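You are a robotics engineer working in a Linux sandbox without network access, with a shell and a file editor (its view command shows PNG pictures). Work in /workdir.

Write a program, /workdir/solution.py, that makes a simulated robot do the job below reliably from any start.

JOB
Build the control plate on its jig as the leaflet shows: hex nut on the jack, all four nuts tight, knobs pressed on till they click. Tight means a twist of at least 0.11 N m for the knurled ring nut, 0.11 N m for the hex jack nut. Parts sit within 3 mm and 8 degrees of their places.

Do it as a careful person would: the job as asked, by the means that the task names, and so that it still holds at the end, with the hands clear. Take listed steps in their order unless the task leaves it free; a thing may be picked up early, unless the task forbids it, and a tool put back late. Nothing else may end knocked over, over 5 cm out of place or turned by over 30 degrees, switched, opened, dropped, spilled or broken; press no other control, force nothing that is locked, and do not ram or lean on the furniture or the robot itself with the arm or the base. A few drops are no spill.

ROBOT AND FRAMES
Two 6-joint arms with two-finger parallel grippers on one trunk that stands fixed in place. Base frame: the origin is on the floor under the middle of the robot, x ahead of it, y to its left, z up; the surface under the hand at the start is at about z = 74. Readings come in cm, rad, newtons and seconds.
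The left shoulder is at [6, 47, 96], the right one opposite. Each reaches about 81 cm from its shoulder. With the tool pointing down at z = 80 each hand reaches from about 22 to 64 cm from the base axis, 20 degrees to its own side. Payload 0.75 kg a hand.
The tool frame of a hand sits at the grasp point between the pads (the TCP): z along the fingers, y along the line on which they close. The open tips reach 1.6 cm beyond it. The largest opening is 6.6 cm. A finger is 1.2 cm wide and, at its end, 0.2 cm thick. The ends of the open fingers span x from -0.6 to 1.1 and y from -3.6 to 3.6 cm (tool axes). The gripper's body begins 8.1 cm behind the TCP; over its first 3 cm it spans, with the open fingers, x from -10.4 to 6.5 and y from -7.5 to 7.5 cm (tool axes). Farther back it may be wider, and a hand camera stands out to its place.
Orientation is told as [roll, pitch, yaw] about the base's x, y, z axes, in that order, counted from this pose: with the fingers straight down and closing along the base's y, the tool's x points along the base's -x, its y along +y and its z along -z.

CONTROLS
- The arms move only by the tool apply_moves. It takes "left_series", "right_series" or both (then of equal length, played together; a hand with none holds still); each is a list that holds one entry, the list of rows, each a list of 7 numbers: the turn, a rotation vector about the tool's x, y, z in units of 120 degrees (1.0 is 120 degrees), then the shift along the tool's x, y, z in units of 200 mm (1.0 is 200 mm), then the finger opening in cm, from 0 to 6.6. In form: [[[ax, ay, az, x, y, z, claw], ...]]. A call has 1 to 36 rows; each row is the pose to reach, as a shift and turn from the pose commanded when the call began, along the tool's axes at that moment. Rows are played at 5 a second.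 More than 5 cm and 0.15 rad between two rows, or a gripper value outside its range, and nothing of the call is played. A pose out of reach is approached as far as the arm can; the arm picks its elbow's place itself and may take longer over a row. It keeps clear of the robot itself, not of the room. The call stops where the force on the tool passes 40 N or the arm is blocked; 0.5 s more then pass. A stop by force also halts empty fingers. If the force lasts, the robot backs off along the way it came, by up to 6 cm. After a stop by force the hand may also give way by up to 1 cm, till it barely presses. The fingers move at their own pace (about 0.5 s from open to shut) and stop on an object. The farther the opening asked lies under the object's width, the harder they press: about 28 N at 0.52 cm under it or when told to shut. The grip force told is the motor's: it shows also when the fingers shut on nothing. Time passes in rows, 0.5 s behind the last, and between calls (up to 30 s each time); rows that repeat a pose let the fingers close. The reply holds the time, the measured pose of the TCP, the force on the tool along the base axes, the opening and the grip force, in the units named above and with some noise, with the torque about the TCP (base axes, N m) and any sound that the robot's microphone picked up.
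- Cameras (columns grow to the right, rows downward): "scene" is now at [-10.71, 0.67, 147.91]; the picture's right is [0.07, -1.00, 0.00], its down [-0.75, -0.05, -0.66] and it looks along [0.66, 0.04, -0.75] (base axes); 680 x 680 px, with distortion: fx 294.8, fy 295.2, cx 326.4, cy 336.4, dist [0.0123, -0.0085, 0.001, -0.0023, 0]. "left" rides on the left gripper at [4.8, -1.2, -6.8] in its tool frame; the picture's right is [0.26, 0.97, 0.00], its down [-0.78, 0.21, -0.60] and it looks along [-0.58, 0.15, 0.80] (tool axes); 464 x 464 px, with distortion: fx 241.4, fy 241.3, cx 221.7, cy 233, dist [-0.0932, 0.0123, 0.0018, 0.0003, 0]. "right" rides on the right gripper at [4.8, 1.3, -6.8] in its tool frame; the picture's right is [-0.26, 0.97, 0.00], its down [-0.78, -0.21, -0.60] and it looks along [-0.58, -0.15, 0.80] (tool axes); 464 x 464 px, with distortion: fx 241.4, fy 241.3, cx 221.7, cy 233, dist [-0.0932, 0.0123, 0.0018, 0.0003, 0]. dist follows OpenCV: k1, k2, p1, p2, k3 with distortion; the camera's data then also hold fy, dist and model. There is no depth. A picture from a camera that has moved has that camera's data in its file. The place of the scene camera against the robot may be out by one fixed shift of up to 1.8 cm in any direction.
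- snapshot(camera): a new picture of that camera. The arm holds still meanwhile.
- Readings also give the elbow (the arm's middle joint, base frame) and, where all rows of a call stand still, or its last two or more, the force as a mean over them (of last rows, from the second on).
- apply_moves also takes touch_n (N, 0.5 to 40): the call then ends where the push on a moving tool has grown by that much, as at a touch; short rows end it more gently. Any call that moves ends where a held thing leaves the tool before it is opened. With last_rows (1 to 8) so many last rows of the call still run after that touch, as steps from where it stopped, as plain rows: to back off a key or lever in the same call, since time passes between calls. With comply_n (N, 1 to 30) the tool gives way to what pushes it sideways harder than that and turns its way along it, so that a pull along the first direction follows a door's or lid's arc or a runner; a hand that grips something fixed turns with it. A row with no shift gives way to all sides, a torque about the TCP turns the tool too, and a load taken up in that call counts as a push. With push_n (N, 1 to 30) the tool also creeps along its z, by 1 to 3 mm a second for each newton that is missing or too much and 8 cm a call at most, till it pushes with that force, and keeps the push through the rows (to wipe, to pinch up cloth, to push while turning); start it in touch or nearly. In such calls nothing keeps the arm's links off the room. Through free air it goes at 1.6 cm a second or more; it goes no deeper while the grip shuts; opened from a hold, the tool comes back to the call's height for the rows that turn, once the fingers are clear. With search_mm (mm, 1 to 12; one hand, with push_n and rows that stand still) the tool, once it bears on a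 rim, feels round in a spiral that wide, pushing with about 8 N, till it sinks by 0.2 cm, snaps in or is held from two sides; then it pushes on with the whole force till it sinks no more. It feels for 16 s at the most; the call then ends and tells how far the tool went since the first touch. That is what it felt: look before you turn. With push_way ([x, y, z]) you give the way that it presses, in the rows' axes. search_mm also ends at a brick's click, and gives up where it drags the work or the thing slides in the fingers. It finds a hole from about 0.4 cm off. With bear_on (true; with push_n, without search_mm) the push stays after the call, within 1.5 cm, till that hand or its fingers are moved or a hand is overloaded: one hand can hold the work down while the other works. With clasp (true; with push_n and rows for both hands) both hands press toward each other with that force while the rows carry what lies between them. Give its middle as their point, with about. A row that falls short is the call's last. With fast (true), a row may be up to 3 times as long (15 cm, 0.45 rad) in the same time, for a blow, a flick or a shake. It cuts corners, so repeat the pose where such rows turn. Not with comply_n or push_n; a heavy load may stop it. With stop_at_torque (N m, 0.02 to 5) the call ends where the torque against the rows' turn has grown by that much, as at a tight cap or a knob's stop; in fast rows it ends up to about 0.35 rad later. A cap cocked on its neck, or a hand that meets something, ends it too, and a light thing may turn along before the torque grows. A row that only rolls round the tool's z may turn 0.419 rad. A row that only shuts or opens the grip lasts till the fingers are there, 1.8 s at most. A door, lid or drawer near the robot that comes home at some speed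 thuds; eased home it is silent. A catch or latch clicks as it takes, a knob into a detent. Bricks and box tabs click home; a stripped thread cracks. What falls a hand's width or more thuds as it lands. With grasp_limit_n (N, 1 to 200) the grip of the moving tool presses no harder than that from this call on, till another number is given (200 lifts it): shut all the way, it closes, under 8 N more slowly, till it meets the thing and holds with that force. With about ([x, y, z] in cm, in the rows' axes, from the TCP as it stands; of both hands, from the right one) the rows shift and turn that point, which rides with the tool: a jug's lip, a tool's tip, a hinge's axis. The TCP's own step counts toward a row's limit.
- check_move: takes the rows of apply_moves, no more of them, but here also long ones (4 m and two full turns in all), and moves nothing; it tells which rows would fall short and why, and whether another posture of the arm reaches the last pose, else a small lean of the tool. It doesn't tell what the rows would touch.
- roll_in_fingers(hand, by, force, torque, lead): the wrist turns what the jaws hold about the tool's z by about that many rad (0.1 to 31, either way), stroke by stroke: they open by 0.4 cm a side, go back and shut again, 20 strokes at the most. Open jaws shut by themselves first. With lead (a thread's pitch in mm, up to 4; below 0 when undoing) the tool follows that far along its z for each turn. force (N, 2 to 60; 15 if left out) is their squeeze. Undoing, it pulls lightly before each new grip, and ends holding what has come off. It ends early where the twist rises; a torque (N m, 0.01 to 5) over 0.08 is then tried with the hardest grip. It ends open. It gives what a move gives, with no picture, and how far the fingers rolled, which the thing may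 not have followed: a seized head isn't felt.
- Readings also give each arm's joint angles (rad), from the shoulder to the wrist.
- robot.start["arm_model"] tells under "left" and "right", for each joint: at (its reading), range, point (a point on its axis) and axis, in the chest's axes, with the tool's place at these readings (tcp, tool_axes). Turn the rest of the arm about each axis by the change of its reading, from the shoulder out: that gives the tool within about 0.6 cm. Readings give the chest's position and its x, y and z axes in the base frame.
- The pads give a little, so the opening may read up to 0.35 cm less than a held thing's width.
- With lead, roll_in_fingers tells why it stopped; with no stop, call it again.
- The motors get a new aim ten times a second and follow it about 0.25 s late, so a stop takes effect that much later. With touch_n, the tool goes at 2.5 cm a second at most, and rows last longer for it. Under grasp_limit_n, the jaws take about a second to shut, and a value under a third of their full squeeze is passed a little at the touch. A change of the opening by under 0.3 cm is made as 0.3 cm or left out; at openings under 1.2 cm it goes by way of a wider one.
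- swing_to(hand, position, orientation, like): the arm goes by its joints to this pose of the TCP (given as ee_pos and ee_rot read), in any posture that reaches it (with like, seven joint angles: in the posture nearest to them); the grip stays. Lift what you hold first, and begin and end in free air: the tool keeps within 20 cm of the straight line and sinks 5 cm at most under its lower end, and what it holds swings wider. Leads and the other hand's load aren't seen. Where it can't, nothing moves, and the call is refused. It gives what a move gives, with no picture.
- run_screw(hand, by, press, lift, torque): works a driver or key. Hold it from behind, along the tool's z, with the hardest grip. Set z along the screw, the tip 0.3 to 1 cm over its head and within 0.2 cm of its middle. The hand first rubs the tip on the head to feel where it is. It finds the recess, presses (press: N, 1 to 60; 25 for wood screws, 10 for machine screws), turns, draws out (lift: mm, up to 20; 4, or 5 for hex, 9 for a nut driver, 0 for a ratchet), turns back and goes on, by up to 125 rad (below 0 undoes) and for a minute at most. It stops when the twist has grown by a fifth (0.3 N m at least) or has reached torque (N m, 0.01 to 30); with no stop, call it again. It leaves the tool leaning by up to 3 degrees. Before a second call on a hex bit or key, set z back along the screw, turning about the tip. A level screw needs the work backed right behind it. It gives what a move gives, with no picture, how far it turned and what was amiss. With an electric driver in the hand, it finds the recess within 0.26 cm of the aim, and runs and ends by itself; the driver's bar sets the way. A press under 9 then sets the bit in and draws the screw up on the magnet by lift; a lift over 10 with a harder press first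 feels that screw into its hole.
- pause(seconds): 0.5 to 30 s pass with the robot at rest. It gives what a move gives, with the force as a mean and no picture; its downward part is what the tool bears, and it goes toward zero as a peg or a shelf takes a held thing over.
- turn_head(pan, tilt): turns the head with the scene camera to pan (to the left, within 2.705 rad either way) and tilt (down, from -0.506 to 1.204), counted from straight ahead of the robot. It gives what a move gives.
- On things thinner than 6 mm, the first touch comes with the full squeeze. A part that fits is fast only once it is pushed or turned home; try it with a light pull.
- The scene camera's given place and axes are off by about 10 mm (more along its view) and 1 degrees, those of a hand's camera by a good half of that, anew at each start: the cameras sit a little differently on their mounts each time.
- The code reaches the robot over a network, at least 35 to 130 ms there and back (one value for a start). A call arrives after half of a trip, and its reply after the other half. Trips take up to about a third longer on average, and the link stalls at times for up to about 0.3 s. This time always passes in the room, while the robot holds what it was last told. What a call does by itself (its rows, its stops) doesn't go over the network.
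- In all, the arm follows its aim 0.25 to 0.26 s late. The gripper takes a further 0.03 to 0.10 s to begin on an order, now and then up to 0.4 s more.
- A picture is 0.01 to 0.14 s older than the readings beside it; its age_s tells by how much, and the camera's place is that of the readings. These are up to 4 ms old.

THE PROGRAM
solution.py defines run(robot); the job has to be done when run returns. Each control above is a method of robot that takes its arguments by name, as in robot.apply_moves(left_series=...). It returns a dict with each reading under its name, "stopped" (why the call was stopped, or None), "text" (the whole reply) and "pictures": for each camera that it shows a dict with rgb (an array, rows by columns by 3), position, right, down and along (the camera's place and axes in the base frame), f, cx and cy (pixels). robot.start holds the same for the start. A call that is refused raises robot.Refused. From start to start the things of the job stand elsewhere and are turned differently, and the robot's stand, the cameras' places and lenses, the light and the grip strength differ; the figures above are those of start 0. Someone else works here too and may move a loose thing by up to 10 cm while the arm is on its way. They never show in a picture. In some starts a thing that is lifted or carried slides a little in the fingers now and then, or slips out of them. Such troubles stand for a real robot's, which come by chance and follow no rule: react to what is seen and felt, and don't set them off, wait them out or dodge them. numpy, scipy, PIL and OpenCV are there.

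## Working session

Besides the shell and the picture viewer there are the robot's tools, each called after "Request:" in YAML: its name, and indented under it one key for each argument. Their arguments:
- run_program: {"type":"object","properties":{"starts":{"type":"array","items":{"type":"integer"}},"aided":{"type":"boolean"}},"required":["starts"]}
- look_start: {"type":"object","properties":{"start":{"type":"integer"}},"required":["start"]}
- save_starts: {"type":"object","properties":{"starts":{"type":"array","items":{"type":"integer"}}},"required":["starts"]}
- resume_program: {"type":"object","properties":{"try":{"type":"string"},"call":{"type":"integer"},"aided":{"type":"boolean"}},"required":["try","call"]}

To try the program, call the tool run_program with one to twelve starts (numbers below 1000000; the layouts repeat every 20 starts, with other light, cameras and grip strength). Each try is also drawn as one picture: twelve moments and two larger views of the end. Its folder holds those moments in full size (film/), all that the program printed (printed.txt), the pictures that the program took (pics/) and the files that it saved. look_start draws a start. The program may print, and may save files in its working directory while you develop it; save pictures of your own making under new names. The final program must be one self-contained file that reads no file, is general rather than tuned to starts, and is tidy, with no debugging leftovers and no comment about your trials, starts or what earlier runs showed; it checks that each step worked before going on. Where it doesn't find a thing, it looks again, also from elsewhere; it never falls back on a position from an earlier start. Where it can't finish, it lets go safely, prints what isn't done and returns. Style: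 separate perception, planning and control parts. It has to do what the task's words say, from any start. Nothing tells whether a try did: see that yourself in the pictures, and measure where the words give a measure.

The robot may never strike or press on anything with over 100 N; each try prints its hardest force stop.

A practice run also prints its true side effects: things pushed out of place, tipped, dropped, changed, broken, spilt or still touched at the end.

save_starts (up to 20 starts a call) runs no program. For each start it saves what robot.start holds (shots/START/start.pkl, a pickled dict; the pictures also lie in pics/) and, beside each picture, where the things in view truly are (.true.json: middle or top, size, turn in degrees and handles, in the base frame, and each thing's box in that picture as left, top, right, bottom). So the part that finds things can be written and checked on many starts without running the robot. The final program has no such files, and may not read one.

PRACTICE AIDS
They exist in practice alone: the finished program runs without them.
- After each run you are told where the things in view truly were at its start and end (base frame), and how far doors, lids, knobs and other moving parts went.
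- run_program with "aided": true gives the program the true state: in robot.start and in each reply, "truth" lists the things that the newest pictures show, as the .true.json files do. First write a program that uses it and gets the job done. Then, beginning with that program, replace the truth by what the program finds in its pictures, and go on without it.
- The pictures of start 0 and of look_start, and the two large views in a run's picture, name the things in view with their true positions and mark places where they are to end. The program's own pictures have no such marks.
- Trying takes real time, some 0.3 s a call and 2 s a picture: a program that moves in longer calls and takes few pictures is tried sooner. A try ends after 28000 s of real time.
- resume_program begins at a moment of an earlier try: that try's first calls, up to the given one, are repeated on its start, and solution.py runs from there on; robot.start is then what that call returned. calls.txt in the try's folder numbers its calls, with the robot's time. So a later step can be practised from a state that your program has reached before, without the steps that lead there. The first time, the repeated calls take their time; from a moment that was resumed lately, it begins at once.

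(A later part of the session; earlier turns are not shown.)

```bash
cd /workdir && cat dev/lg.sh && grep -n "TASK\|TEXT\|mishap\|FAILED" runs/041_start168/log.txt | cut -c1-230 | tail -60
```

```text
#!/bin/bash
# usage: lg.sh RUN_START [from-call] [to-call] [exclude]
cd /workdir; R=$(ls -d runs/*$1 | tail -1); awk -v a=${2:-0} -v b=${3:-99999} '{ if ($1 ~ /^\[[0-9]+\]$/) n=substr($1,2,length($1)-2)+0; if (n>=a && n<=b) print }' $R/log.txt | grep -Ev "${4:-station|CHECKPOINT}" | sed -e 's/  */ /g' -e 's/\[ /[/g' | cut -c1-${W:-200}
36:[60] TASK fetch pot 6.300 t 100.700 cpu 24 real 148
53:[88] TASK fetch pot 2.100 t 140.700 cpu 26 real 192
69:[116] TASK fetch pot -2.100 t 178.700 cpu 30 real 233
84:[144] TASK fetch jack -6.300 t 217.200 cpu 32 real 272
104:[174] TASK fetch plate 0 t 263.100 cpu 35 real 318
134:[209] TASK fetch washer 6.300 t 312.000 cpu 40 real 381
152:[243] TASK fetch washer 2.100 t 360.300 cpu 44 real 448
170:[275] TASK fetch washer -2.100 t 400.900 cpu 46 real 506
188:[299] TASK fetch washer -6.300 t 430.100 cpu 49 real 555
208:[330] TASK fetch ring nut 6.300 t 465.900 cpu 51 real 614
230:[363] TASK fasten ring nut 6.300 t 519.900 cpu 54 real 701
255:[427] TEXT left stopped in row 4 (left hand): the torque grew by the amount asked; the commanded pose is now the measured one ["left joints allow a turn about the tool's z of: [4.363, -1.571]", 'stopped in row 4 (left hand): t
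279:[467] TEXT left stopped in row 7 (left hand): the torque grew by the amount asked; the commanded pose is now the measured one ["left joints allow a turn about the tool's z of: [1.047, -4.887]", 'stopped in row 7 (left hand): t
285:[476] TEXT left stopped in row 4 (left hand): the torque grew by the amount asked; the commanded pose is now the measured one ["left joints allow a turn about the tool's z of: [5.236, -0.698]", 'stopped in row 4 (left hand): t
292:[482] TEXT left stopped in row 7 (left hand): the torque grew by the amount asked; the commanded pose is now the measured one ["left joints allow a turn about the tool's z of: [4.887, -1.047]", 'stopped in row 7 (left hand): t
296:[486] TASK fetch hex nut -6.300 t 691.100 cpu 57 real 1479
313:[510] TASK fasten hex nut -6.300 t 722.000 cpu 59 real 1512
341:[582] TEXT right stopped in row 7 (right hand): the torque grew by the amount asked; the commanded pose is now the measured one ["right joints allow a turn about the tool's z of: [3.316, -2.793]", 'stopped in row 7 (right hand
347:[587] TEXT right stopped in row 4 (right hand): the torque grew by the amount asked; the commanded pose is now the measured one ["right joints allow a turn about the tool's z of: [5.061, -0.873]", 'stopped in row 4 (right hand
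354:[595] TEXT right stopped in row 3 (right hand): the torque grew by the amount asked; the commanded pose is now the measured one ["right joints allow a turn about the tool's z of: [4.887, -1.047]", 'stopped in row 3 (right hand
358:[599] TASK fetch ring nut 2.100 t 845.500 cpu 60 real 1710
375:[629] TASK fasten ring nut 2.100 t 881.800 cpu 62 real 1745
387:[657] TEXT left stopped in row 4 (left hand): the torque grew by the amount asked; the commanded pose is now the measured one ["left joints allow a turn about the tool's z of: [4.712, -1.222]", 'stopped in row 4 (left hand): t
406:[717] TEXT left stopped in row 2 (left hand): the torque grew by the amount asked; the commanded pose is now the measured one ["left joints allow a turn about the tool's z of: [5.585, -0.524]", 'stopped in row 2 (left hand): t
414:[726] TASK fasten ring nut 2.100 t 1023.000 cpu 63 real 2077
416:[731] TEXT left stopped in row 3 (left hand): the force on the tool passed its limit at 57 N (the readings are from after the stop); the commanded pose is now the measured one ["left joints allow a turn about the tool's z of: 
418:[732] TEXT left None ["left joints allow a turn about the tool's z of: [5.585, -0.349]", 'heard: thud', 'stops so far: 1, the hardest at 57 N']
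424:[741] TASK fasten ring nut 2.100 t 1042.400 cpu 64 real 2224
426:[744] TEXT left stopped in row 4 (left hand): the force on the tool passed its limit at 48 N (the readings are from after the stop); the commanded pose is now the measured one ["left joints allow a turn about the tool's z of: 
428:[746] TEXT left None ["left joints allow a turn about the tool's z of: [5.585, -0.349]", 'heard: thud', 'stops so far: 2, the hardest at 57 N']
434:[754] TASK fasten ring nut 2.100 t 1059.200 cpu 65 real 2387
436:[760] TEXT left None ["left joints allow a turn about the tool's z of: [5.585, -0.349]", 'heard: thud', 'stops so far: 2, the hardest at 57 N']
441:[772] TEXT left None ["left joints allow a turn about the tool's z of: [5.585, -0.349]", 'heard: thud, thud', 'stops so far: 2, the hardest at 57 N']
452:[793] TASK fasten ring nut 2.100 t 1107.000 cpu 66 real 2965
468:[827] TASK fasten ring nut 2.100 t 1148.700 cpu 67 real 3504
484:[863] TASK fasten ring nut 2.100 t 1193.000 cpu 69 real 4068
486:[867] TEXT left None ["left joints allow a turn about the tool's z of: [5.585, -0.349]", 'heard: thud, thud, thud', 'stops so far: 2, the hardest at 57 N']
501:[907] TASK fasten ring nut 2.100 t 1246.800 cpu 70 real 4597
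```

```bash
cd /workdir && cat src/5_arm.py
```

```text
# ============================================================ control: one arm

FLANGE = np.array([[0, 0, 1.0], [0, 1, 0], [-1, 0, 0]])
FINGERS_DOWN = np.diag([-1.0, 1, -1])
JOINT_AXES = (UP, Y_AXIS, Y_AXIS, X_AXIS, Y_AXIS, X_AXIS)
FULL_OPEN = 6.6
SOFTNESS = np.array([0, 1, 0.9, 2.5, 2.3, 0])
CREEP = 0.04                                # how far a hand that has come down sinks on in one call
LEARNING = (0.4, 0.6, 0.3, 0.3, 0.3, 0.3)
SURE_PLAY = (0.7, 0.9, 0.7, 0.7, 0.7, 0.7)


class Linkage:
    """The arm's kinematics. Joints: waist, shoulder, elbow bend, forearm roll, wrist pitch, wrist roll."""

    def __init__(self, model, chest):
        points = np.array(model["point"], float)
        self.shoulder = points[1] + chest
        self.upper, self.fore = norm(points[3] - points[1]), norm(points[5] - points[3])
        self.hand = norm(model["tcp"] - points[5])
        self.reach = np.sqrt(self.upper ** 2 + self.fore ** 2 + 2 * self.upper * self.fore * np.cos(0.39))
        rise = np.arcsin((points[3, 2] - points[1, 2]) / self.upper)
        if (points[3] - points[1])[:2] @ (points[5] - points[1])[:2] < 0:
            rise = np.pi - rise
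        self.lowest = model["range"][1][1] - model["at"][1] - rise
        self.roll_limit = model["range"][6][1]

    def chain(self, q):
        """Tool pose, and the axis and a point of each joint."""
        R, at, axes, points = np.eye(3), self.shoulder, [], []
        for axis, angle, length in zip(JOINT_AXES, q, (0, self.upper, self.fore, 0, 0, self.hand)):
            axes.append(R @ axis)
            points.append(at)
            R = R @ turn(axis * angle)
            at = at + R[:, 0] * length
        return pose(at, R @ FLANGE), np.array(axes), np.array(points)

    def tool(self, q):
        return self.chain(q)[0]

    def joints(self, T):
        """Joint angles for a tool pose or a stack of them; beyond reach the elbow is straight."""
        wrist = T[..., :3, 3] - self.hand * T[..., :3, 2] - self.shoulder
        waist = np.arctan2(wrist[..., 1], wrist[..., 0])
        cosine = ((wrist * wrist).sum(-1) - self.upper ** 2 - self.fore ** 2) / (2 * self.upper * self.fore)
        bend = np.arccos(np.clip(cosine, -1, 1))
        shoulder = (-np.arctan2(wrist[..., 2], norm(wrist[..., :2], axis=-1))
                    - np.arctan2(self.fore * np.sin(bend), self.upper + self.fore * np.cos(bend)))
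        forearm = Rotation.from_euler("ZY", np.c_[waist.ravel(), (shoulder + bend).ravel()]).as_matrix()
        M = forearm.reshape(waist.shape + (3, 3)).swapaxes(-1, -2) @ T[..., :3, :3] @ FLANGE.T
        return np.stack([waist, shoulder, bend, np.arctan2(M[..., 1, 0], -M[..., 2, 0]),
                         np.arccos(np.clip(M[..., 0, 0], -1, 1)), np.arctan2(M[..., 0, 1], M[..., 0, 2])], -1)

    def slack(self, q):
        """The smallest angle left to a limit or a singular posture."""
        _, shoulder, bend, forearm, pitch, roll = np.moveaxis(q, -1, 0)
        return np.min([self.lowest - 0.04 - shoulder, (bend - 0.36) / 2, 2.7 - bend, 1.5 - abs(forearm),
                       pitch - 0.3, 2.1 - pitch, self.roll_limit - 0.12 - abs(roll)], axis=0)


class Calibration:
    """Kalman filter for where the arm truly is: its base, its joints' zeros and its camera's mount."""

    SIGHTING = np.diag(np.square([0.02] * 3 + [0.0008] * 3))

    def __init__(self, linkage, base, mount):
        self.linkage, self.base, self.mount = linkage, base, mount.copy()
        self.zeros = np.zeros(6)
        self.spread = np.diag(np.square([2.0, 2.0, 0.7, 0.006, 0.006, 0.05]
                                        + [0.02, 0.012, 0.012, 0.045, 0.04, 0.055] + [0.45] * 3 + [0.008] * 3))

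    def tool(self, q):
        return self.base @ self.linkage.tool(q + self.zeros)

    def joints(self, T):
        return self.linkage.joints(inverse(self.base) @ T) - self.zeros

    def rates(self, q, pivot):
        """The twist of the camera about pivot for each unit of each unknown."""
        tool, axes, points = self.linkage.chain(q + self.zeros)
        axes, points, camera = axes @ self.base[:3, :3].T, carry(self.base, points), self.base @ tool @ self.mount
        frame = (self.base @ tool)[:3, :3].T

        def spins(directions, through):
            return np.c_[np.cross(directions, pivot - through), directions]

        def slides(directions):
            return np.c_[directions, np.zeros((3, 3))]

        return np.vstack([slides(np.eye(3)), spins(np.eye(3), np.zeros(3)), spins(axes, points),
                          slides(frame), spins(frame, camera[:3, 3])]).T

    def doubt(self, q, pivot):
        J = self.rates(q, pivot)
        return J @ self.spread @ J.T + self.SIGHTING

    def absorb(self, J, error, noise):
        gain = self.spread @ J.T @ np.linalg.inv(J @ self.spread @ J.T + noise)
        step = gain @ error
        self.spread = self.spread - gain @ J @ self.spread
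        self.spread = (self.spread + self.spread.T) / 2
        self.base = twist(step[:6], np.zeros(3)) @ self.base
        self.zeros = self.zeros + step[6:12]
        self.mount = twist(step[12:], self.mount[:3, 3]) @ self.mount

    def learn_camera(self, q, camera, information, pivot):
        """Take in a measured camera pose."""
        self.spread[:3, :3] += np.eye(3) * 0.012 ** 2
        noise = np.linalg.inv(information + 1e-3 * np.eye(6)) + self.SIGHTING
        error = untwist(camera @ inverse(self.tool(q) @ self.mount), pivot)
        self.absorb(self.rates(q, pivot), error, noise)

    def learn_mount(self, mount, information):
        """Take in a measured pose of the camera in the tool frame."""
        noise = np.linalg.inv(information + 1e-3 * np.eye(6)) + self.SIGHTING / 2
        self.absorb(np.eye(18)[12:], untwist(mount @ inverse(self.mount), self.mount[:3, 3]), noise)


class Arm:
    """Moves one arm in the work frame, making up for the friction of its joints."""

    def __init__(self, robot, side):
        self.robot, self.side = robot, side
        self.linkage = Linkage(robot.start["arm_model"][side], np.array(robot.start["chest position"]))
        self.clicks = 0                 # how many have been heard
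        self.take(robot.start)
        self.told_mount = inverse(self.linkage.tool(self.q)) @ View(robot.start["pictures"][side]).told
        self.cal = Calibration(self.linkage, np.eye(4), self.told_mount)
        self.order = self.q.copy()      # the joint angles last commanded
        self.in_step = False            # whether that order is known exactly
        self.claw = FULL_OPEN
        # How far each joint stays off its order after it has moved up (row 0) or down (row 1).
        self.lag = np.array([[-2, 4, -4, -3, -3, -5], [2, 45, 9, 3, 6, 5]]) * 1e-3
        self.play_used = np.full(6, 0.5)    # 1 where a joint is about to move up, 0 where down

    def take(self, reply):
        R = Rotation.from_euler("xyz", reply[self.side + "_ee_rot"]).as_matrix() @ FINGERS_DOWN
        self.q = self.linkage.joints(pose(reply[self.side + "_ee_pos"], R))
        self.opening = reply[self.side + "_width"]
        self.force = np.array(reply[self.side + "_force"])
        self.moment = np.array(reply[self.side + "_moment"])
        self.reply = reply
        self.clicks += "snap" in reply["text"] or "click" in reply["text"]
        TEXT(self.side, reply)

    @property
    def tool(self):
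        return self.cal.tool(self.q)

    def slack(self, T):
        return self.linkage.slack(self.cal.joints(T))

    @property
    def tip(self):
        return carry(self.tool, TIP)

    @property
    def shoulder(self):
        return carry(self.cal.base, self.linkage.shoulder)

    def wrist(self, T):
        return T[:3, 3] - self.linkage.hand * T[:3, 2]

    def beyond_reach(self, T):
        """The level way by which the wrist lies too far out for a tool pose, zero if it does not."""
        out = self.wrist(T) - self.shoulder
        return unit(out * [1, 1, 0]) * max(0, norm(out[:2]) - np.sqrt(self.linkage.reach ** 2 - out[2] ** 2))

    def call(self, control, **arguments):
        try:
            return getattr(self.robot, control)(**arguments)
        except self.robot.Refused as refusal:
            raise Trouble(f"a move was refused: {refusal}") from None

    def snapshot(self):
        view = View(self.robot.snapshot(camera=self.side)["pictures"][self.side])
        view.q, view.opening = self.q, self.opening
        self.locate(view)
        return view

    def locate(self, view):
        """Set a view's camera and fingers from the calibration."""
        view.tool = self.cal.tool(view.q)
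        view.T = view.tool @ self.cal.mount
        view.screens = fingers_at(view.tool, view.opening)

    def play(self, orders, claw=None, **options):
        """Command a list of joint angles, one for each row."""
        self.claw = self.claw if claw is None else float(np.clip(claw, 0, FULL_OPEN))
        poses, last = [], self.order
        for order in orders:
            step = untwist(inverse(self.linkage.tool(last)) @ self.linkage.tool(order), np.zeros(3))
            swing = max(norm(step[3:]), abs(order - last).max())
            parts = int(max(norm(step[:3]) / 4.2, swing / (0.4 if options.get("fast") else 0.135))) + 1
            poses += [last + (order - last) * (k + 1) / parts for k in range(parts)]
            last = order
        while poses:
            back, rows = inverse(self.linkage.tool(self.order)), []
            for order in poses[:36]:
                step = untwist(back @ self.linkage.tool(order), np.zeros(3))
                if rows and norm(step[3:]) > 2.6:
                    break
                rows.append([*map(float, step[3:] / deg(120)), *map(float, step[:3] / 20), self.claw])
            reply = self.call("apply_moves", **{self.side + "_series": [rows]}, **options)
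            band = np.maximum(self.lag[1] - self.lag[0], 2e-3) * SURE_PLAY
            for order in poses[:len(rows)]:
                self.play_used, self.order = np.clip(self.play_used + (order - self.order) / band, 0, 1), order
            poses = poses[len(rows):]
            self.take(reply)
            if reply["stopped"]:
                self.lose_step()
                return reply["stopped"]
        return None

    def lose_step(self):
        """Guess the order, after the robot has changed it by itself."""
        self.order, self.play_used, self.in_step = self.q - self.lag.mean(0), np.full(6, 0.5), False

    def swing(self, q):
        """Go to joint angles by an absolute order, so that the commanded pose is known exactly."""
        T = self.linkage.tool(q)
        angles = Rotation.from_matrix(T[:3, :3] @ FINGERS_DOWN).as_euler("xyz")
        reply = self.call("swing_to", hand=self.side, position=T[:3, 3].tolist(), orientation=angles.tolist())
        self.take(reply)
        self.lose_step()
        if not reply["stopped"]:
            self.order, self.in_step = q.copy(), True
        self.check(reply["stopped"])

    def path(self, goals, pace, fast=False, q=None):
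        """Joint angles along straight lines of the tool through the goals."""
        route, q = [], self.q if q is None else q
        for goal in goals:
            start, end = self.cal.tool(q), self.cal.joints(goal)
            if self.linkage.slack(end) < -0.05:
                raise Trouble("out of reach")
            count = int(max(norm(goal[:3, 3] - start[:3, 3]) / pace, norm(goal[:3, 2] - start[:3, 2]) / 0.08,
                            abs(end[5] - q[5]) / (0.35 if fast else 0.125))) + 1
            for share in np.arange(1, count + 1) / count:
                axis = unit(start[:3, 2] + share * (goal[:3, 2] - start[:3, 2]))
                side = unit(np.cross(axis, X_AXIS))
                joints = self.cal.joints(pose(start[:3, 3] + share * (goal[:3, 3] - start[:3, 3]),
                                              np.c_[np.cross(side, axis), side, axis]))
                joints[5] = q[5] + share * (end[5] - q[5])
                route.append(joints)
            q = end
        return route

    def orders(self, route):
        """The orders for a route, each joint ahead by its lag, and the way that each joint moves last."""
        at, order, heading, orders = self.q, self.order, np.zeros(6), []
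        for q in route:
            moves = abs(q - at) > 6e-4
            heading = np.where(moves, np.sign(q - at), heading)
            order = np.where(moves, q - np.where(heading > 0, *self.lag), order)
            at = np.where(moves, q, at)
            orders.append(order)
        return orders, heading

    def follow(self, route, claw=None, free=True, **options):
        """Run through joint angles; in free air, learn the joints' lags."""
        start, (orders, heading) = self.q, self.orders(route)
        stopped = self.play(orders + orders[-1:], claw, **options)
        if free and self.in_step:
            for j in np.flatnonzero(heading):
                row, gone = int(heading[j] < 0), (self.q[j] - start[j]) * heading[j]
                lag = self.q[j] - self.order[j]
                if abs(gone) > 2e-3 or (self.lag[row, j] - lag) * heading[j] > 0:
                    self.lag[row, j] += np.clip(LEARNING[j] * (lag - self.lag[row, j]), -0.005, 0.005)
        return stopped

    def move(self, *goals, claw=None, pace=2.5, **options):
        """Go through tool poses in free air."""
        self.check(self.follow(self.path(goals, pace, options.get("fast")), claw, **options))

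    def steps(self, shift, point=TIP):
        """Joint steps for a small shift of a point of the tool, by the shoulder and the light wrist joints."""
        tool, axes, points = self.linkage.chain(self.q + self.cal.zeros)
        rates = np.cross(axes, carry(tool, point) - points) @ self.cal.base[:3, :3].T
        ease = np.array([0.1, 1, 0.1, 1, 1, 0])
        return ease * (np.linalg.pinv(rates.T * ease) @ shift)

    def taken_up(self, step):
        """The order at which the joints are just about to follow a step."""
        band = (self.lag[1] - self.lag[0]) * SURE_PLAY
        ahead = np.minimum(band * (1 - self.play_used), np.maximum(self.q - self.order - self.lag[0] + 1.5e-3, 0))
        return self.order + np.where(step > 4e-4, ahead, 0) - np.where(step < -4e-4, band * self.play_used, 0)

    def nudge(self, shift, point=TIP):
        """Shift the tool a little from where it is."""
        step, count = self.steps(shift, point), int(norm(shift) / 0.2) + 1
        if shift[2] < 0.1:
            step[1] = max(step[1], 0)
        order = self.taken_up(step)
        self.check(self.play([order + step * min(1, (k + 1) / count) for k in range(count + 1)]))

    def glide(self, goal, point=TIP, sideways=0.08, over=0.07, under=0.14):
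        """Come down until a point of the tool is where the goal puts it; tells what is left."""
        for left in range(8, -1, -1):
            miss = carry(goal, point) - carry(self.tool, point)
            drop = -miss[2]
            aligned = norm(miss[:2]) < sideways * (1 + 0.2 * max(0, 5 - left))
            too_low = drop < -under and left > 2
            if left == 0 or aligned and drop < over and not too_low:
                note('glide', 8 - left, miss)
                return miss
            if too_low:
                self.move(shifted(self.tool, UP * (1.2 - drop)), shifted(goal, UP * 0.5), pace=0.5)
            else:
                share = 1.0 if drop < 0.3 and (aligned or left < 4) else 0.6
                self.nudge(np.r_[miss[:2], -max(drop * share - CREEP, 0)], point)

    def sink(self, goal, point=TIP, firmness=0.45, pace=0.25):
        """Come down to a goal until the tool bears lightly on something; tells how high over the goal it is."""
        def miss():
            return carry(goal, point) - carry(self.tool, point)

        owed = 0.0
        for _ in range(14):
            left = -miss()[2]
            if left < 0.08 or owed > firmness:
                break
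            step = min(left, pace + 0.15 * (owed < 0.05 and left > 0.6))
            self.nudge(np.r_[miss()[:2], -step], point)
            owed = max(0, owed + step - left - miss()[2])
        note('sink', _, owed, miss(), self.force)
        return -miss()[2]

    def relax(self, claw=None):
        """Stop pressing on whatever the tool touches."""
        self.check(self.play([self.q - self.lag.mean(0)] * 2, claw))
        self.play_used[:] = 0.5

    def bearing(self, depth):
        """The joint steps that press straight down, as hard as a spring sunk by depth."""
        tool, axes, points = self.linkage.chain(self.q + self.cal.zeros)
        levers = -np.cross(axes, carry(tool, TIP) - points)[:, 2]
        step = levers * SOFTNESS
        return step * depth / (step @ levers)

    def wiggle(self, radius, depth, spin=0.0, turns=3):
        """Bear down while the wrist leads the tool round a widening spiral."""
        down = self.bearing(depth)
        order, share = self.taken_up(down * [0, 1, 0, 0, 0, 0]) + down, np.arange(1, 11 * turns + 1) / (11 * turns)
        size, phase = (0.08 + radius * share) / 21.5, 2 * np.pi * turns * share
        orders = np.tile(order, (len(share), 1))
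        orders[:, 3:] += np.c_[size * np.sin(phase), size * np.cos(phase), spin * np.sin(phase * 5 / 3)]
        self.check(self.play([*orders, order, order]))

    def wipe(self, shift):
        """Feel down to what lies under the tool, and bear on it lightly through a level shift."""
        step = self.steps(shift)
        orders = [self.order + step * share for share in np.clip(np.arange(-8, 21) / 16, 0, 1.15)]
        self.play(orders, push_n=5, push_way=(-self.tool[2, :3]).tolist())
        self.lose_step()

    def circling(self, pivot, arc, pace, sway):
        """A route that turns the tool round an upright axis while shoulder and elbow rest.

        The wrist sways sideways by up to sway, to keep the fingers level where the tool has to lean."""
        start, route = self.tool, []
        out = unit((pivot - self.shoulder) * [1, 1, 0])
        side, behind = np.cross(UP, out), pivot - self.wrist(start)
        for angle in np.linspace(0, arc, int(abs(arc) / pace) + 2)[1:]:
            T, q = twist(np.r_[0, 0, 0, UP * angle], pivot) @ start, self.q.copy()
            if sway:
                offset = np.clip((behind @ out) * (T[:3, 1] @ out) / max(T[:3, 1] @ side, 0.01), -sway, sway)
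                q[0] += (offset + behind @ side) / ((pivot - behind - self.shoulder) @ out)
            wrist = self.wrist(self.cal.tool(q))
            R = turn(np.cross(unit(pivot - self.wrist(T)), unit(pivot - wrist))) @ T[:3, :3]
            route.append(self.cal.joints(pose(wrist + self.linkage.hand * R[:, 2], R)))
        return route

    def clamp(self, depth):
        """Shut the fingers, then bear down."""
        down = self.bearing(depth)
        self.play([self.order, self.taken_up(down * [0, 1, 0, 0, 0, 0]) + down], 0)

    @staticmethod
    def check(stopped):
        if stopped:
            raise Trouble("the arm was stopped")

    def grip(self, opening):
        """Move the fingers alone."""
        self.play([self.order], opening)
```

```bash
cd /workdir && sed -n 1,380p src/8_job.py
```

```text
# ============================================================ control: handling the parts

SEATING_TORQUE, TIGHT_TORQUE = 0.07, 0.13
LEAD = 0.012                                # how far a nut goes down for each rad


class Hands:
    """Both arms at the bench; one works while the other waits aside."""

    def __init__(self, robot, bench):
        self.robot, self.bench = robot, bench
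        self.arms = [Arm(robot, side) for side in ("left", "right")]
        self.arm = None                     # the one at work
        self.held, self.grip = None, None   # the kind of part in it, and its pose in the tool frame

    def nearest_arm(self, point):
        return min(self.arms, key=lambda arm: norm((point - arm.shoulder)[:2]))

    def obstacles(self, part=None, *beside):
        """All that is known, but for a part that is to be handled."""
        if part and part.kind is PLATE and part.T[2, 3] > 1:
            beside += (FOOT_OF_STAND,)
        return Obstacles([*FIXTURES, (PLATFORM, self.arms[0].cal.base), *self.bench.bodies(part),
                          *[(shape, np.eye(4)) for shape in beside]])

    @property
    def load(self):
        return Part(self.held, self.arm.tool @ self.grip)

    @staticmethod
    def waiting_place(arm):
        side = np.sign(arm.linkage.shoulder[1])
        return arm.cal.base @ upright((27, 36 * side, BENCH_HEIGHT + 22), -0.5 * side) @ hold(0, 0, 0)

    def park(self):
        if self.arm:
            self.go(self.arm, self.waiting_place(self.arm), FULL_OPEN)
            self.arm.swing(self.arm.order)
            self.arm = None

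    def choose(self, arm):
        if arm is not self.arm:
            self.park()
            self.arm = arm

    def go(self, arm, goal, claw=None):
        """Take a hand to a pose, over everything that lies between."""
        self.choose(arm)
        points = hand_points(arm.opening, arm.opening if claw is None else claw)
        if self.held:
            points = np.vstack([points, carry(self.grip, self.held.shape.points[::3] - UP * self.held.slide)])
        way = plan_way(arm, self.obstacles(), shifted(goal, -arm.beyond_reach(goal)), points)
        if not arm.in_step:
            arm.move(way[0])
            arm.swing(arm.order)
        if self.held:
            arm.move(*way)
        else:
            arm.move(*way, claw=claw, pace=4, fast=True)

    def rise(self, height):
        T = shifted(self.arm.tool, UP * height)
        self.arm.move(shifted(T, -self.arm.beyond_reach(T) * 0.5), pace=0.8)

    def look(self, *beside):
        """A picture from the hand at work, with its calibration brought up to date."""
        view = self.arm.snapshot()
        if not self.held:
            sight_fingers(self.arm, view)
        hiding = self.bench.bodies() + [part.body for part in beside] + ([self.load.body] if self.held else [])
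        sight_station(self.arm, view, hiding)
        return view

    def look_at(self, arm, point, distance, *attitude):
        self.go(arm, plan_look(arm, self.obstacles(), point, distance, *attitude), FULL_OPEN)
        return self.look()

    def calibrate(self, arm):
        """Learn from the fingers and the station where an arm and its camera truly are."""
        for roll in (0, 1.2, -1.2):
            arm.cal = Calibration(arm.linkage, arm.cal.base, arm.told_mount)
            self.go(arm, plan_look(arm, self.obstacles(), np.zeros(3), 18, roll), 1.5)
            for opening in (1.5, 3.5, FULL_OPEN):
                arm.grip(opening)
                view = arm.snapshot()
                sight_fingers(arm, view)
            view.T = inverse(arm.cal.base) @ view.T
            station = find_station(view)
            if station is None:
                continue
            arm.cal.base = inverse(station)
            arm.locate(view)
            sight_station(arm, view)
            middle = np.array([0, 2.5 * np.sign(arm.shoulder[1]), 1])
            views = [self.look_at(arm, middle, distance, *deg(attitude)) for distance, *attitude in
                     ((12, -70, 12, 0), (10, -140, 0, 12), (9, 0, 25, -12), (10, 140, 15, 0), (8, 70, 0, 12), (7, 0, 0, 0))]
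            if all(view.placed for view in views[-3:]):
                return
        raise Trouble("the jig is not to be seen")

    def pick(self, plan):
        arm, part, kind = plan.arm, plan.part, plan.part.kind
        top = carry(part.T, kind.shape.corners)[:, 2].max()
        goal = part.T @ plan.grasp
        self.go(arm, shifted(goal, UP * (top + 1.2 - carry(goal, TIP)[2])), kind.grip_width + SPREAD_TO_TAKE)
        view, others = self.look(), FIXTURES + self.bench.bodies(part)
        tilt = 0.002 if tilt_of(part.T) < 0.03 else 0.05
        seen = refit(view, part, loose(0.25, 0.01 + tilt, tilt, 0.1), others, shift=12)
        note('seen', kind.name, seen.score, untwist(seen.T @ inverse(part.T), part.middle))
        SHOW(view, [seen], 'seen')
        if seen.score < kind.outline:
            raise Trouble(f"the {kind.name} is no longer where it was")
        part.T = seen.T
        goal = part.T @ plan.grasp
        arm.move(shifted(goal, UP * 0.7), pace=0.8)
        miss = arm.glide(shifted(goal, UP * 0.15 * plan.touch), sideways=0.14)
        if plan.touch:
            miss[2] = max(0, arm.sink(shifted(goal, -UP * 0.3), firmness=0.3, pace=0.18) - 0.3)
        if abs(miss[2]) > 0.3:
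            raise Trouble(f"the fingers did not get down round the {kind.name}")
        arm.grip(0)
        note('grip', miss, arm.opening, arm.reply[arm.side + '_grasp_force'], arm.tip)
        if not -0.32 < arm.opening - kind.grip_width < 0.15:
            raise Trouble(f"the fingers missed the {kind.name}")
        self.bench.loose.remove(part)
        self.held, self.grip = kind, inverse(arm.tool) @ part.T
        self.grip[1, 3] -= carry(self.grip, UP * kind.grip_height)[1] * (kind is not PLATE)
        if self.look_at_load() < kind.outline - 0.1:
            arm.grip(kind.grip_width + SPREAD_TO_TAKE)
            self.held, part.fallen = None, kind is not PLATE
            self.bench.loose.append(part)
            raise Trouble(f"the {kind.name} has tipped in the fingers")
        self.rise(2.5)
        self.feel_load()

    def holds(self):
        return self.held is not None and self.arm.opening > 0.4 * self.held.grip_width

    def feel_load(self):
        if not self.holds():
            raise Trouble(f"the {self.held.name} has left the fingers")

    def look_at_load(self):
        self.feel_load()
        self.grip, score = sight_held(self.look(), self.held, self.grip, FIXTURES + self.bench.bodies())
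        return score

    def anchor_load(self, z):
        """Slide the held part along the line of sight to the height at which it was felt to touch."""
        T = self.load.T
        sight = T[:3, 3] - (self.arm.tool @ self.arm.cal.mount)[:3, 3]
        if abs(z - T[2, 3]) < 0.3:
            self.grip = inverse(self.arm.tool) @ shifted(T, sight * (z - T[2, 3]) / sight[2])

    def lower(self, goal, gate):
        """Come down to a tool pose with the held part; tells whether the part has passed the gate."""
        arm, point = self.arm, self.grip[:3, 3]
        floor = carry(goal, point)[2]
        passed = np.inf if gate is None else max(gate - 0.2, floor + 0.15)
        start = shifted(goal, UP * (max(0.1, (gate or 0) - floor) + 0.2))
        if self.load.T[2, 3] > carry(start, point)[2] + 0.7:
            arm.move(shifted(start, UP * 0.45), pace=0.35)
        arm.glide(start, point, 0.06, 0.1)
        left = arm.sink(goal, point)
        for radius in (0.2, 0.3):
            if floor + left > passed or left > 0.15 and gate and self.held in (POT, JACK):
                arm.wiggle(radius, 0.05, {JACK: 0.04, POT: 0.02, PLATE: 0.015}.get(self.held, 0))
                note('wiggled', self.load.T[:3, 3] - carry(goal, point))
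                left = arm.sink(goal, point)
        return floor + left <= passed

    def put(self, target, gate=None, extra=0.3):
        """Lower the held part, past a rim at the height gate, and let it go; gives the part as it was left."""
        arm, kind, obstacles = self.arm, self.held, self.obstacles()
        above = UP * (max(0.1, (gate or 0) - target[2, 3]) + max(0.8, kind.slide))

        def plan():
            cost, turned, gap = plan_setting(arm, obstacles, kind, self.grip, target, extra)
            if np.isinf(cost):
                raise Trouble(f"the {kind.name} cannot be set down as it is held")
            return shifted(turned @ inverse(self.grip), UP * gap)

        goal = plan()
        self.go(arm, shifted(goal, above))
        if self.look_at_load() < kind.outline and gate:
            raise Trouble(f"the {kind.name} is not to be seen in the fingers")
        for attempt in range(4):
            before, goal = goal, plan()
            if attempt or norm(untwist(goal @ inverse(before), arm.tip) * [1, 1, 1, 8, 8, 8]) > 0.4:
                arm.move(shifted(arm.tool, UP * 1.0), shifted(goal, above + UP * 0.3), shifted(goal, above), pace=0.6)
                if not attempt:
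                    self.look_at_load()
                    goal = plan()
            if self.lower(goal, gate):
                part = self.load
                self.let_go()
                return part
            self.look_at_load()
            self.anchor_load(gate)
        raise Trouble(f"the {kind.name} does not go into its place")

    def set_aside(self):
        """Put the held part down on the free spot that suits its grip best."""
        obstacles = self.obstacles()
        self.rise(2.5)
        self.look_at_load()
        places = [place for place in waysides(self.arms, obstacles, self.held) if place[2, 3] != PEG_TOP]
        return self.put(plan_aside(self.arm, obstacles, self.held, self.grip, places), extra=1.5)

    def let_go(self):
        self.arm.relax()
        if self.arm.opening > 0.08:
            self.arm.grip(self.arm.opening + 1.2)
        self.held = None
        self.rise(2.6)

    def poise_over(self, part, point, opening):
        """Bring the finger tips just over a point of a part; gives the tool pose that touches it."""
        arm = self.nearest_arm(point)
        goal = plan_touch(arm, self.obstacles(part), point, opening)
        self.go(arm, shifted(goal, UP * (SHAFT_TOP + 2 - point[2])), opening)
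        self.look()
        arm.move(shifted(goal, UP * 0.7), pace=0.8)
        arm.glide(shifted(goal, UP * 0.2))
        return goal

    def drag(self, part):
        """Draw a part that cannot be taken into the open, with shut fingers; tells where they have left it."""
        top = carry(part.T, part.kind.shape.corners)[:, 2].max()
        shift = plan_drag(self.obstacles(part), part)
        self.poise_over(part, np.r_[carry(part.T, part.kind.core)[:2], top], 0)
        self.arm.wipe(shift)
        note('dragged', shift, self.arm.tip, self.arm.force)
        self.bench.loose.remove(part)
        self.rise(3.5)
        return part.middle + shift

    def tamp(self, part):
        """Press lightly on a part that sits too high, with a finger on either side of its post."""
        shoulder = {POT: 1.28, JACK: 2.2}.get(part.kind, part.kind.height)
        goal = self.poise_over(part, carry(part.T, UP * shoulder), 1.3)
        self.arm.sink(shifted(goal, -UP * 0.8), firmness=0.6)
        self.arm.wiggle(0.05, 0.05, turns=2)
        self.arm.relax()
        self.rise(2.6)
        self.arm.grip(3.2)

    def press_home(self, knob):
        """Press a knob down with shut fingers until it clicks."""
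        self.poise_over(knob, carry(knob.T, UP * KNOB.height), 0)
        arm = self.arm
        clicks, start = arm.clicks, arm.tip
        for _ in range(24):
            stopped = arm.play([arm.order + arm.bearing(0.3) + arm.steps((start - arm.tip) * [0.5, 0.5, 0])] * 2)
            note('press', arm.tip, arm.force, stopped, arm.clicks > clicks)
            if stopped or arm.clicks > clicks or start[2] - arm.tip[2] > 1:
                break
        arm.relax()
        self.rise(1.5)
        arm.grip(3.2)
        if arm.clicks == clicks:
            raise Trouble("the knob does not click")

    def take_nut(self, nut, brief=False):
        """Grip a nut at the start of a stroke; tells how far it can be turned, and how far the wrist sways."""
        arm, width = self.arm, nut.kind.grip_width
        height = max(nut.T[2, 3], NUT_SEAT + 0.16)
        start, arc, sway, afresh = plan_stroke(arm, nut, height, brief)
        if afresh or norm(arm.tip - nut.middle) > 0.9:
            self.go(arm, shifted(start, UP * 2.5), width + SPREAD_TO_TURN)
            self.look()
            arm.move(shifted(start, UP * 0.6), pace=0.8)
        else:
            back = wrap(yaw_of(start @ inverse(arm.tool)) - 2.5) + 2.5
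            arm.check(arm.follow(arm.circling(nut.middle, back, 0.36, sway), free=False, fast=True))
        for _ in range(4):
            miss = arm.glide(start, sideways=0.13 if nut.turned else 0.08, over=0.1, under=height - NUT_SEAT - 0.04)
            if miss[2] > -0.17 and norm(miss[:2]) < 0.3:
                arm.clamp(0.2)
                note('regrip', miss, arm.opening, arm.tip)
                off_the_washer = arm.opening < width - 0.02 or arm.tip[2] > NUT_SEAT + 0.15
                if -0.32 < arm.opening - width < 0.2 and off_the_washer:
                    return arc, sway
                arm.relax(width + SPREAD_TO_TURN)
            self.rise(1.0)
        raise Trouble(f"the fingers missed the {nut.kind.name}")

    def turn_nut(self, nut, arc, sway, **options):
        """Turn the gripped nut clockwise; tells why the arm stopped short, if it did."""
        arm, roll = self.arm, self.arm.q[5]
        route = arm.circling(nut.middle, -arc, 0.36 if options.get("fast") else 0.13, sway)
        stopped = arm.follow(route, free=False, **options)
        gone = arm.q[5] - roll
        note('stroke', list(options.values()), sway, arc, gone, bool(stopped), arm.moment, arm.tip, arm.force, arm.opening, (arm.q - arm.order)[5])
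        z = max(nut.T[2, 3] - LEAD * gone * (nut.turned > 3), NUT_SEAT)
        nut.T, nut.turned = upright([*nut.T[:2, 3], z], yaw_of(arm.tool @ pose(R=FINGERS_DOWN))), nut.turned + gone
        return stopped or ""

    def look_at_nut(self, nut):
        view = self.look()
        seen = refit(view, nut, loose(0.04, 0.12, 0.02, 0.05), FIXTURES + self.bench.bodies(nut), swing=0.54)
        note('nut', nut.turned, seen.score, seen.T[:3, 3], np.degrees(tilt_of(seen.T)), yaw_of(inverse(nut.T) @ seen.T))
        SHOW(view, [seen], 'nut')
        if seen.score < 0.35:
            raise Trouble(f"the {nut.kind.name} is not to be seen on its post")
        nut.T = upright(seen.T[:3, 3], yaw_of(seen.T))

    def tighten(self, nut):
        """Tighten a seated nut; tells whether the twist has passed TIGHT_TORQUE in two grips."""
        passes = misses = 0
        while misses < 2 + passes:
            self.take_nut(nut, brief=True)
            if "torque" in self.turn_nut(nut, 0.7, 0, stop_at_torque=TIGHT_TORQUE):
                self.turn_nut(nut, 0.12 if nut.kind is HEX_NUT else 0.25, 0)    # a stop lets the hand swing back
                passes += 1
            else:
                misses += 1
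            self.arm.relax(nut.kind.grip_width + SPREAD_TO_TURN)
            if passes == 2:
                return True
            self.look_at_nut(nut)
        return False

    def screw_down(self, nut):
        """Run a nut down stroke by stroke until it is seated, and tighten it."""
        self.choose(self.nearest_arm(nut.middle))
        limit, seen_at, stops = nut.turned + 60, nut.turned, 0
        while nut.turned < limit and stops < 7:
            stopped = self.turn_nut(nut, *self.take_nut(nut), fast=True, stop_at_torque=SEATING_TORQUE)
            self.arm.relax(nut.kind.grip_width + SPREAD_TO_TURN)
            stops += bool(stopped)
            if stopped or nut.turned > seen_at + 9:
                self.look_at_nut(nut)
                seen_at = nut.turned
            if stopped and nut.T[2, 3] < NUT_SEAT + 0.22 and self.tighten(nut):
                self.rise(2.6)
                return
        raise Trouble(f"the {nut.kind.name} does not get tight")


# ============================================================ the job

BENCH_SPOTS = [(-9, 22), (9, 24), (12, 8), (-9, 6), (-9, -10), (10, -8)]
BOARD_SPOTS, JIG_SPOTS = [(0, -18), (8, -18)], [(0, -4.2), (0, 4.2)]
MOST_TROUBLES, MOST_TASKS = 10, 120


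class Job:
    """Builds the control plate, always doing the first thing that is wanting."""

    def __init__(self, robot):
        self.robot, self.bench = robot, Bench()
        self.hands = Hands(robot, self.bench)
        self.steps = [step for stage in STAGES for step in stage]
        self.askew = collections.Counter()      # how often a part on the jig has been seen to sit badly
        self.troubles = collections.Counter()   # how often a step has gone wrong
        self.fastened = set()                   # tight nuts, and knobs that have clicked

    def set_up(self):
        hands = self.hands
        for arm in hands.arms:
            arm.swing(arm.cal.joints(hands.waiting_place(arm)))
        station = find_station(View(self.robot.start["pictures"]["scene"]))
        for pan in (0, 0.35, -0.35):
            if station is None:
                self.robot.turn_head(pan=pan, tilt=0.9)
                station = find_station(View(self.robot.snapshot(camera="scene")["pictures"]["scene"]))
        if station is None:
            raise Trouble("the jig is not to be seen")
        base = inverse(station)
        for arm in hands.arms:
            arm.cal.base = base
            hands.calibrate(arm)
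            base = arm.cal.base
            if not self.bench.all(PLATE):
                self.survey(PLATE_STAND, (PLATE,), 14, arm=arm)
            for x, y in BENCH_SPOTS:
                if (y > 0) == (arm.side == "left"):
```

```bash
cd /workdir && sed -n 381,700p src/8_job.py
```

```text
                    self.survey((x, y), TALL_PARTS, 19, arm=arm)
        for spot in BOARD_SPOTS:
            self.survey(spot, RINGS, 8, arm=arm)
        self.steps = plan_order(hands.arms)

    # ---- looking for parts

    def survey(self, spot, kinds, distance, roll=0.0, arm=None):
        point, distance = np.array([*spot[:2], 0.0]), max(distance, 13 * (PLATE in kinds))
        view = self.hands.look_at(arm or self.hands.nearest_arm(point), point, distance, roll)
        self.bench.take_in(view, kinds, point, 1.1 * distance + 1)
        return view

    def scrutinise(self, kind, point):
        """Look at a point from three sides for a small part, whichever way up it lies."""
        views = [self.hands.look_at(self.hands.nearest_arm(point), point, 6, roll) for roll in (0, 2.1, -2.1)]
        return self.bench.take_in_fallen(views, kind, point)

    def retrieve(self, kind, spot):
        """Look for a part that was lost near a spot."""
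        known, views = len(self.bench.all(kind)), []
        for distance, roll in ((9, 0.0), (13, 1.6), (13, -1.6)):
            views.append(self.survey(spot, (kind,), distance, roll))
            if len(self.bench.all(kind)) > known:
                return
        if kind is not PLATE:
            for point in odd_places(views, kind, np.array([*spot[:2], 0.0]), 13, FIXTURES + self.bench.bodies()):
                if self.scrutinise(kind, point):
                    return

    def search(self, kind):
        """Look over the bench, quickly and then thoroughly, until a loose part of a kind is known."""
        spots = BOARD_SPOTS * (kind in RINGS) + [PLATE_STAND] * (kind is PLATE) + BENCH_SPOTS
        kinds = next(kinds for kinds in (RINGS, TALL_PARTS, (PLATE,)) if kind in kinds)
        for spot in spots:
            if not self.bench.all(kind):
                self.survey(spot, kinds, 8 if kind in RINGS else 19)
        for spot in JIG_SPOTS + spots:
            if not self.bench.all(kind):
                self.retrieve(kind, spot)
        return self.bench.all(kind)

    def note_down(self, part):
        """Remember a part that was set aside, looking for it if it is not seen there."""
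        view = self.hands.look(part)
        z = PLATE_STAND[2] if part.kind is PLATE else PEG_TOP * any(norm(part.T[:3, 3] - peg) < 0.8 for peg in PEGS)
        expected = Part(part.kind, upright([*part.T[:2, 3], z], yaw_of(part.T)))
        seen = refit(view, expected, loose(0.2, 0.01, 0.002, 0.08), FIXTURES + self.bench.bodies(), shift=8)
        note('put', part.kind.name, seen.score, seen.T[:3, 3])
        SHOW(view, [seen], 'put')
        if seen.score > part.kind.outline:
            self.bench.loose.append(seen)
        else:
            self.retrieve(part.kind, part.middle)

    # ---- checking the work

    def sight(self, colours, step, closely, yaw=0.0):
        part = self.bench.built.get(step)
        expected = part or Part(step.kind, step.pose(step.rest, yaw))
        under_a_nut = step.kind is WASHER and self.uppermost(step) is not step
        return sight_step(colours, step, expected, FIXTURES + self.bench.bodies(part), closely and not under_a_nut)

    def record(self, step, verdict, seen):
        """Take in what was seen of a step's part."""
        built = self.bench.built
        if verdict == MISSING:
            built.pop(step, None)
            self.fastened.discard(step)
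        elif verdict != HIDDEN:
            part = built.setdefault(step, seen)
            exact = verdict == ASKEW or step.kind in NUTS + (KNOB,)
            part.T = seen.T if exact else step.pose(step.rest)
            self.bench.loose = [other for other in self.bench.loose
                                if other.kind is not step.kind or norm(other.middle - part.middle) > 1]
        self.askew[step] = self.askew[step] + 1 if verdict == ASKEW else 0

    def inspect(self, step):
        """Look closely, from up to three sides, whether a step's part sits in its place."""
        point, sightings = step.pose(step.rest)[:3, 3], {}
        arm, was_built = self.hands.nearest_arm(point), step in self.bench.built
        for roll, tilt in ((0, 0), (0.9, 0.2), (-0.9, -0.2)):
            view = self.hands.look_at(arm, point, 5, roll, deg(18), tilt)
            verdict, seen = self.sight(Colours(view, []), step, True)
            again, sightings[verdict] = verdict in sightings, seen
            if verdict == SEATED or again and verdict != HIDDEN:
                break
        verdict = next(verdict for verdict in (SEATED, ASKEW, MISSING, HIDDEN) if verdict in sightings)
        seen = sightings[verdict]
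        unclear = verdict == ASKEW and seen.score < step.kind.outline + 0.07 and step.kind is not PLATE
        if unclear and self.uppermost(step) is step and not (was_built and self.bench.built[step].turned):
            self.record(step, MISSING, None)
            seen = self.scrutinise(step.kind, carry(seen.T, step.kind.core))
            if seen and not sits_nearly(step, seen):
                return
            verdict = MISSING if seen is None else SEATED if sits_right(step, seen) else ASKEW
        note('INSPECTED', step.kind.name, step.y, verdict)
        self.record(step, verdict, seen)
        if verdict == MISSING and was_built:
            self.retrieve(step.kind, point)

    def review(self, view, latest=None):
        """Check all that a view shows of the work, and inspect what is in doubt."""
        colours, doubts = Colours(view, []), []
        for step, part in self.bench.built.items():
            if step is latest or step in self.fastened or self.is_locked(step):
                continue
            under = latest is not None and latest.covers(step)
            bare = self.uppermost(step) is step or under and step.kind is POT and latest.kind in (PLATE, WASHER)
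            closely = bare and step.kind in (POT, JACK) and norm(part.middle - view.eye) < 15
            verdict, _ = self.sight(colours, step, closely)
            if verdict in (ASKEW, MISSING) or verdict == HIDDEN and under and step.kind is WASHER:
                doubts.append(step)
        for step in doubts:
            note('DOUBT', step.kind.name, step.y)
            self.inspect(step)

    def look_over(self):
        """Review the whole work from near by."""
        for spot in JIG_SPOTS:
            point = np.array([*spot, PLATE_SEAT])
            self.review(self.hands.look_at(self.hands.arm or self.hands.nearest_arm(point), point, 4, 0, deg(18)))

    def uppermost(self, step):
        """The step whose part has to come off first to lay a step's place bare, or else that step."""
        covers = [other for other in self.bench.built if other.covers(step)]
        return self.uppermost(max(covers, key=lambda other: other.rest)) if covers else step

    def is_locked(self, step):
        """Whether a step's part lies under a nut that has been turned or a knob that has clicked."""
        return any(other.covers(step) and (other in self.fastened or part.turned > 0 or self.is_locked(other))
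                   for other, part in self.bench.built.items())

    # ---- the tasks

    def plan(self, step):
        """The best carry of any part that suits a step, seen from near by."""
        hands, kind, checked, goal = self.hands, step.kind, [], step.pose(step.release)
        for roll in (0, 0, 1.2, -1.2) * 2:
            parts = checked or self.search(kind)
            if not parts:
                break
            plan = min((plan_carry(hands.arms, hands.obstacles(part), part, goal) for part in parts),
                       key=lambda plan: plan.cost)
            part, possible = plan.part, np.isfinite(plan.cost)
            note('plan', kind.name, plan.cost, plan.arm.side, part.T[:3, 3], np.degrees(np.arccos(-(part.T @ plan.grasp)[2, 2])), plan.touch, plan.direct, plan.target[:3, 3])
            if checked and part.fallen:
                return min(plan, plan_righting(hands.arms, hands.obstacles(part), part), key=lambda plan: plan.cost)
            if checked:
                return plan
            if not part.fallen:
                kinds = (PLATE,) if kind is PLATE else RINGS + TALL_PARTS
                self.survey(part.middle, kinds, 7, roll, plan.arm if possible else None)
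            if kind is not PLATE and (part.fallen or self.troubles[step] > 1 or not self.bench.near(kind, part.middle)):
                self.scrutinise(kind, carry(part.T, kind.core))
            checked = self.bench.near(kind, part.middle)
        self.troubles[step] += 3
        self.inspect(step)
        raise Trouble(f"no {kind.name} is to be found")

    def fetch(self, step):
        """Bring a part to its place on the jig, or to where it can better be taken."""
        if step.kind is PLATE:
            self.look_over()
            if self.next_task()[1] is not step:
                return
        hands, plan = self.hands, self.plan(step)
        if sits_right(step, plan.part):
            self.record(step, SEATED, plan.part)
        elif np.isinf(plan.cost) or self.troubles[step] == 5 and step.kind not in TALL_PARTS:
            self.troubles[step] += 1
            self.retrieve(step.kind, hands.drag(plan.part))
        else:
            hands.pick(plan)
            if plan.direct:
                self.mount(step, plan.target)
            elif plan.target is None:
                self.troubles[step] += 1
                self.note_down(hands.set_aside())
            else:
                self.note_down(hands.put(plan.target, PIN_TOP if plan.target[2, 3] > 1 else None))

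    def mount(self, step, target):
        """Put the held part in its place, and look how it and the rest sit."""
        arm, clicks = self.hands.arm, self.hands.arm.clicks
        left = self.hands.put(target, step.gate)
        view = self.hands.look(left)
        verdict, seen = self.sight(Colours(view, []), step, True, yaw_of(left.T))
        if verdict == SEATED:
            self.record(step, verdict, seen)
        else:
            self.bench.built[step] = Part(step.kind, step.pose(step.rest, yaw_of(left.T)))
            self.inspect(step)
        if step.kind is KNOB and step in self.bench.built and arm.clicks > clicks:
            self.fastened.add(step)
        self.review(view, step if step in self.bench.built else None)

    def tamp(self, step):
        self.hands.tamp(self.bench.built[step])
        self.inspect(step)

    def take_off(self, step):
        """Take a part off the jig again."""
        hands, part = self.hands, self.bench.built.pop(step)
        self.troubles[step] += 1
        self.bench.loose.append(part)
        obstacles = hands.obstacles(part, *[TOP_OF_JIG] * (part.kind is PLATE))
        plan = plan_carry(hands.arms, obstacles, part, waysides(hands.arms, obstacles, part.kind)[0])
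        if np.isinf(plan.cost):
            raise Trouble(f"the {step.kind.name} cannot be taken off")
        hands.pick(plan)
        self.askew[step] = 0
        self.note_down(hands.set_aside())

    def fasten(self, step):
        part = self.bench.built[step]
        if step.kind is KNOB:
            self.hands.press_home(part)
        else:
            self.hands.screw_down(part)
        self.fastened.add(step)
        self.review(self.hands.look())

    def next_task(self):
        """The first thing that is wanting and can be done, with its step; None when there is none."""
        built = self.bench.built
        for step in self.steps:
            top = self.uppermost(step)
            if self.is_locked(step) or step in self.fastened:
                continue
            if step not in built:
                return (self.fetch, step) if top is step else (self.take_off, top)
            if self.askew[step] and not built[step].turned:
                twisted = step.kind is POT and abs(yaw_of(built[step].T)) > MOST_YAW
                return (self.tamp, step) if top is step and self.askew[step] < 3 and not twisted else (self.take_off, top)
            if step.kind in NUTS + (KNOB,):
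                return self.fasten, step
        return None

    def recover(self, step):
        """Get the hand empty and clear, and find again what it has lost."""
        hands = self.hands
        for _ in range(4):
            try:
                if hands.arm is None:
                    return
                spot, lost = hands.arm.tip, None if hands.holds() else hands.held
                if hands.holds():
                    self.note_down(hands.set_aside())
                else:
                    hands.let_go()
                    if step in self.bench.built or norm((spot - step.pose(0)[:3, 3])[:2]) < 2.5 + 5 * (step.kind is PLATE):
                        self.inspect(step)
                if lost and step not in self.bench.built:
                    self.retrieve(lost, spot)
                return
            except Trouble as trouble:
                note('TROUBLE in recovery', trouble)
                print(f"While freeing the hand: {trouble}.")
        raise Trouble("the hand does not get free")

    def build(self):
        for _ in range(MOST_TASKS):
            if self.next_task() is None:
                return
            task, step = self.next_task()
            if self.troubles[step] > MOST_TROUBLES:
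                raise Trouble(f"the {step.kind.name} keeps going wrong")
            CHECK(self, task.__name__, step)
            try:
                task(step)
            except Trouble as trouble:
                note('TROUBLE', trouble)
                print(f"Going on after a mishap: {trouble}.")
                self.troubles[step] += 1
                self.recover(step)
        raise Trouble("the parts keep coming off")

    def withdraw(self):
        """Leave the work with the hands empty and clear."""
        hands = self.hands
        for way_out in (hands.set_aside, hands.let_go, hands.let_go):
            try:
                if hands.held:
                    way_out()
                return hands.park()
            except Trouble as trouble:
                print(f"While withdrawing: {trouble}.")

    def shortcomings(self):
        """What is not done, in words."""
        for step in self.steps:
            name = step.kind.name + f" on post {POST_Y.index(step.y) + 1}" if step.y else step.kind.name
            if step not in self.bench.built:
                yield f"the {name} is not in place"
            elif self.askew[step]:
                yield f"the {name} sits askew"
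            elif step.kind in NUTS + (KNOB,) and step not in self.fastened:
                yield f"the {name} is not fast"


def run(robot):
    job = Job(robot)
    try:
        job.set_up()
        job.build()
    except Trouble as trouble:
        print(f"Stopped: {trouble}.")
    finally:
        job.withdraw()
    print("\n".join(f"Not done: {text}." for text in job.shortcomings()) or "The control plate is built.")
```

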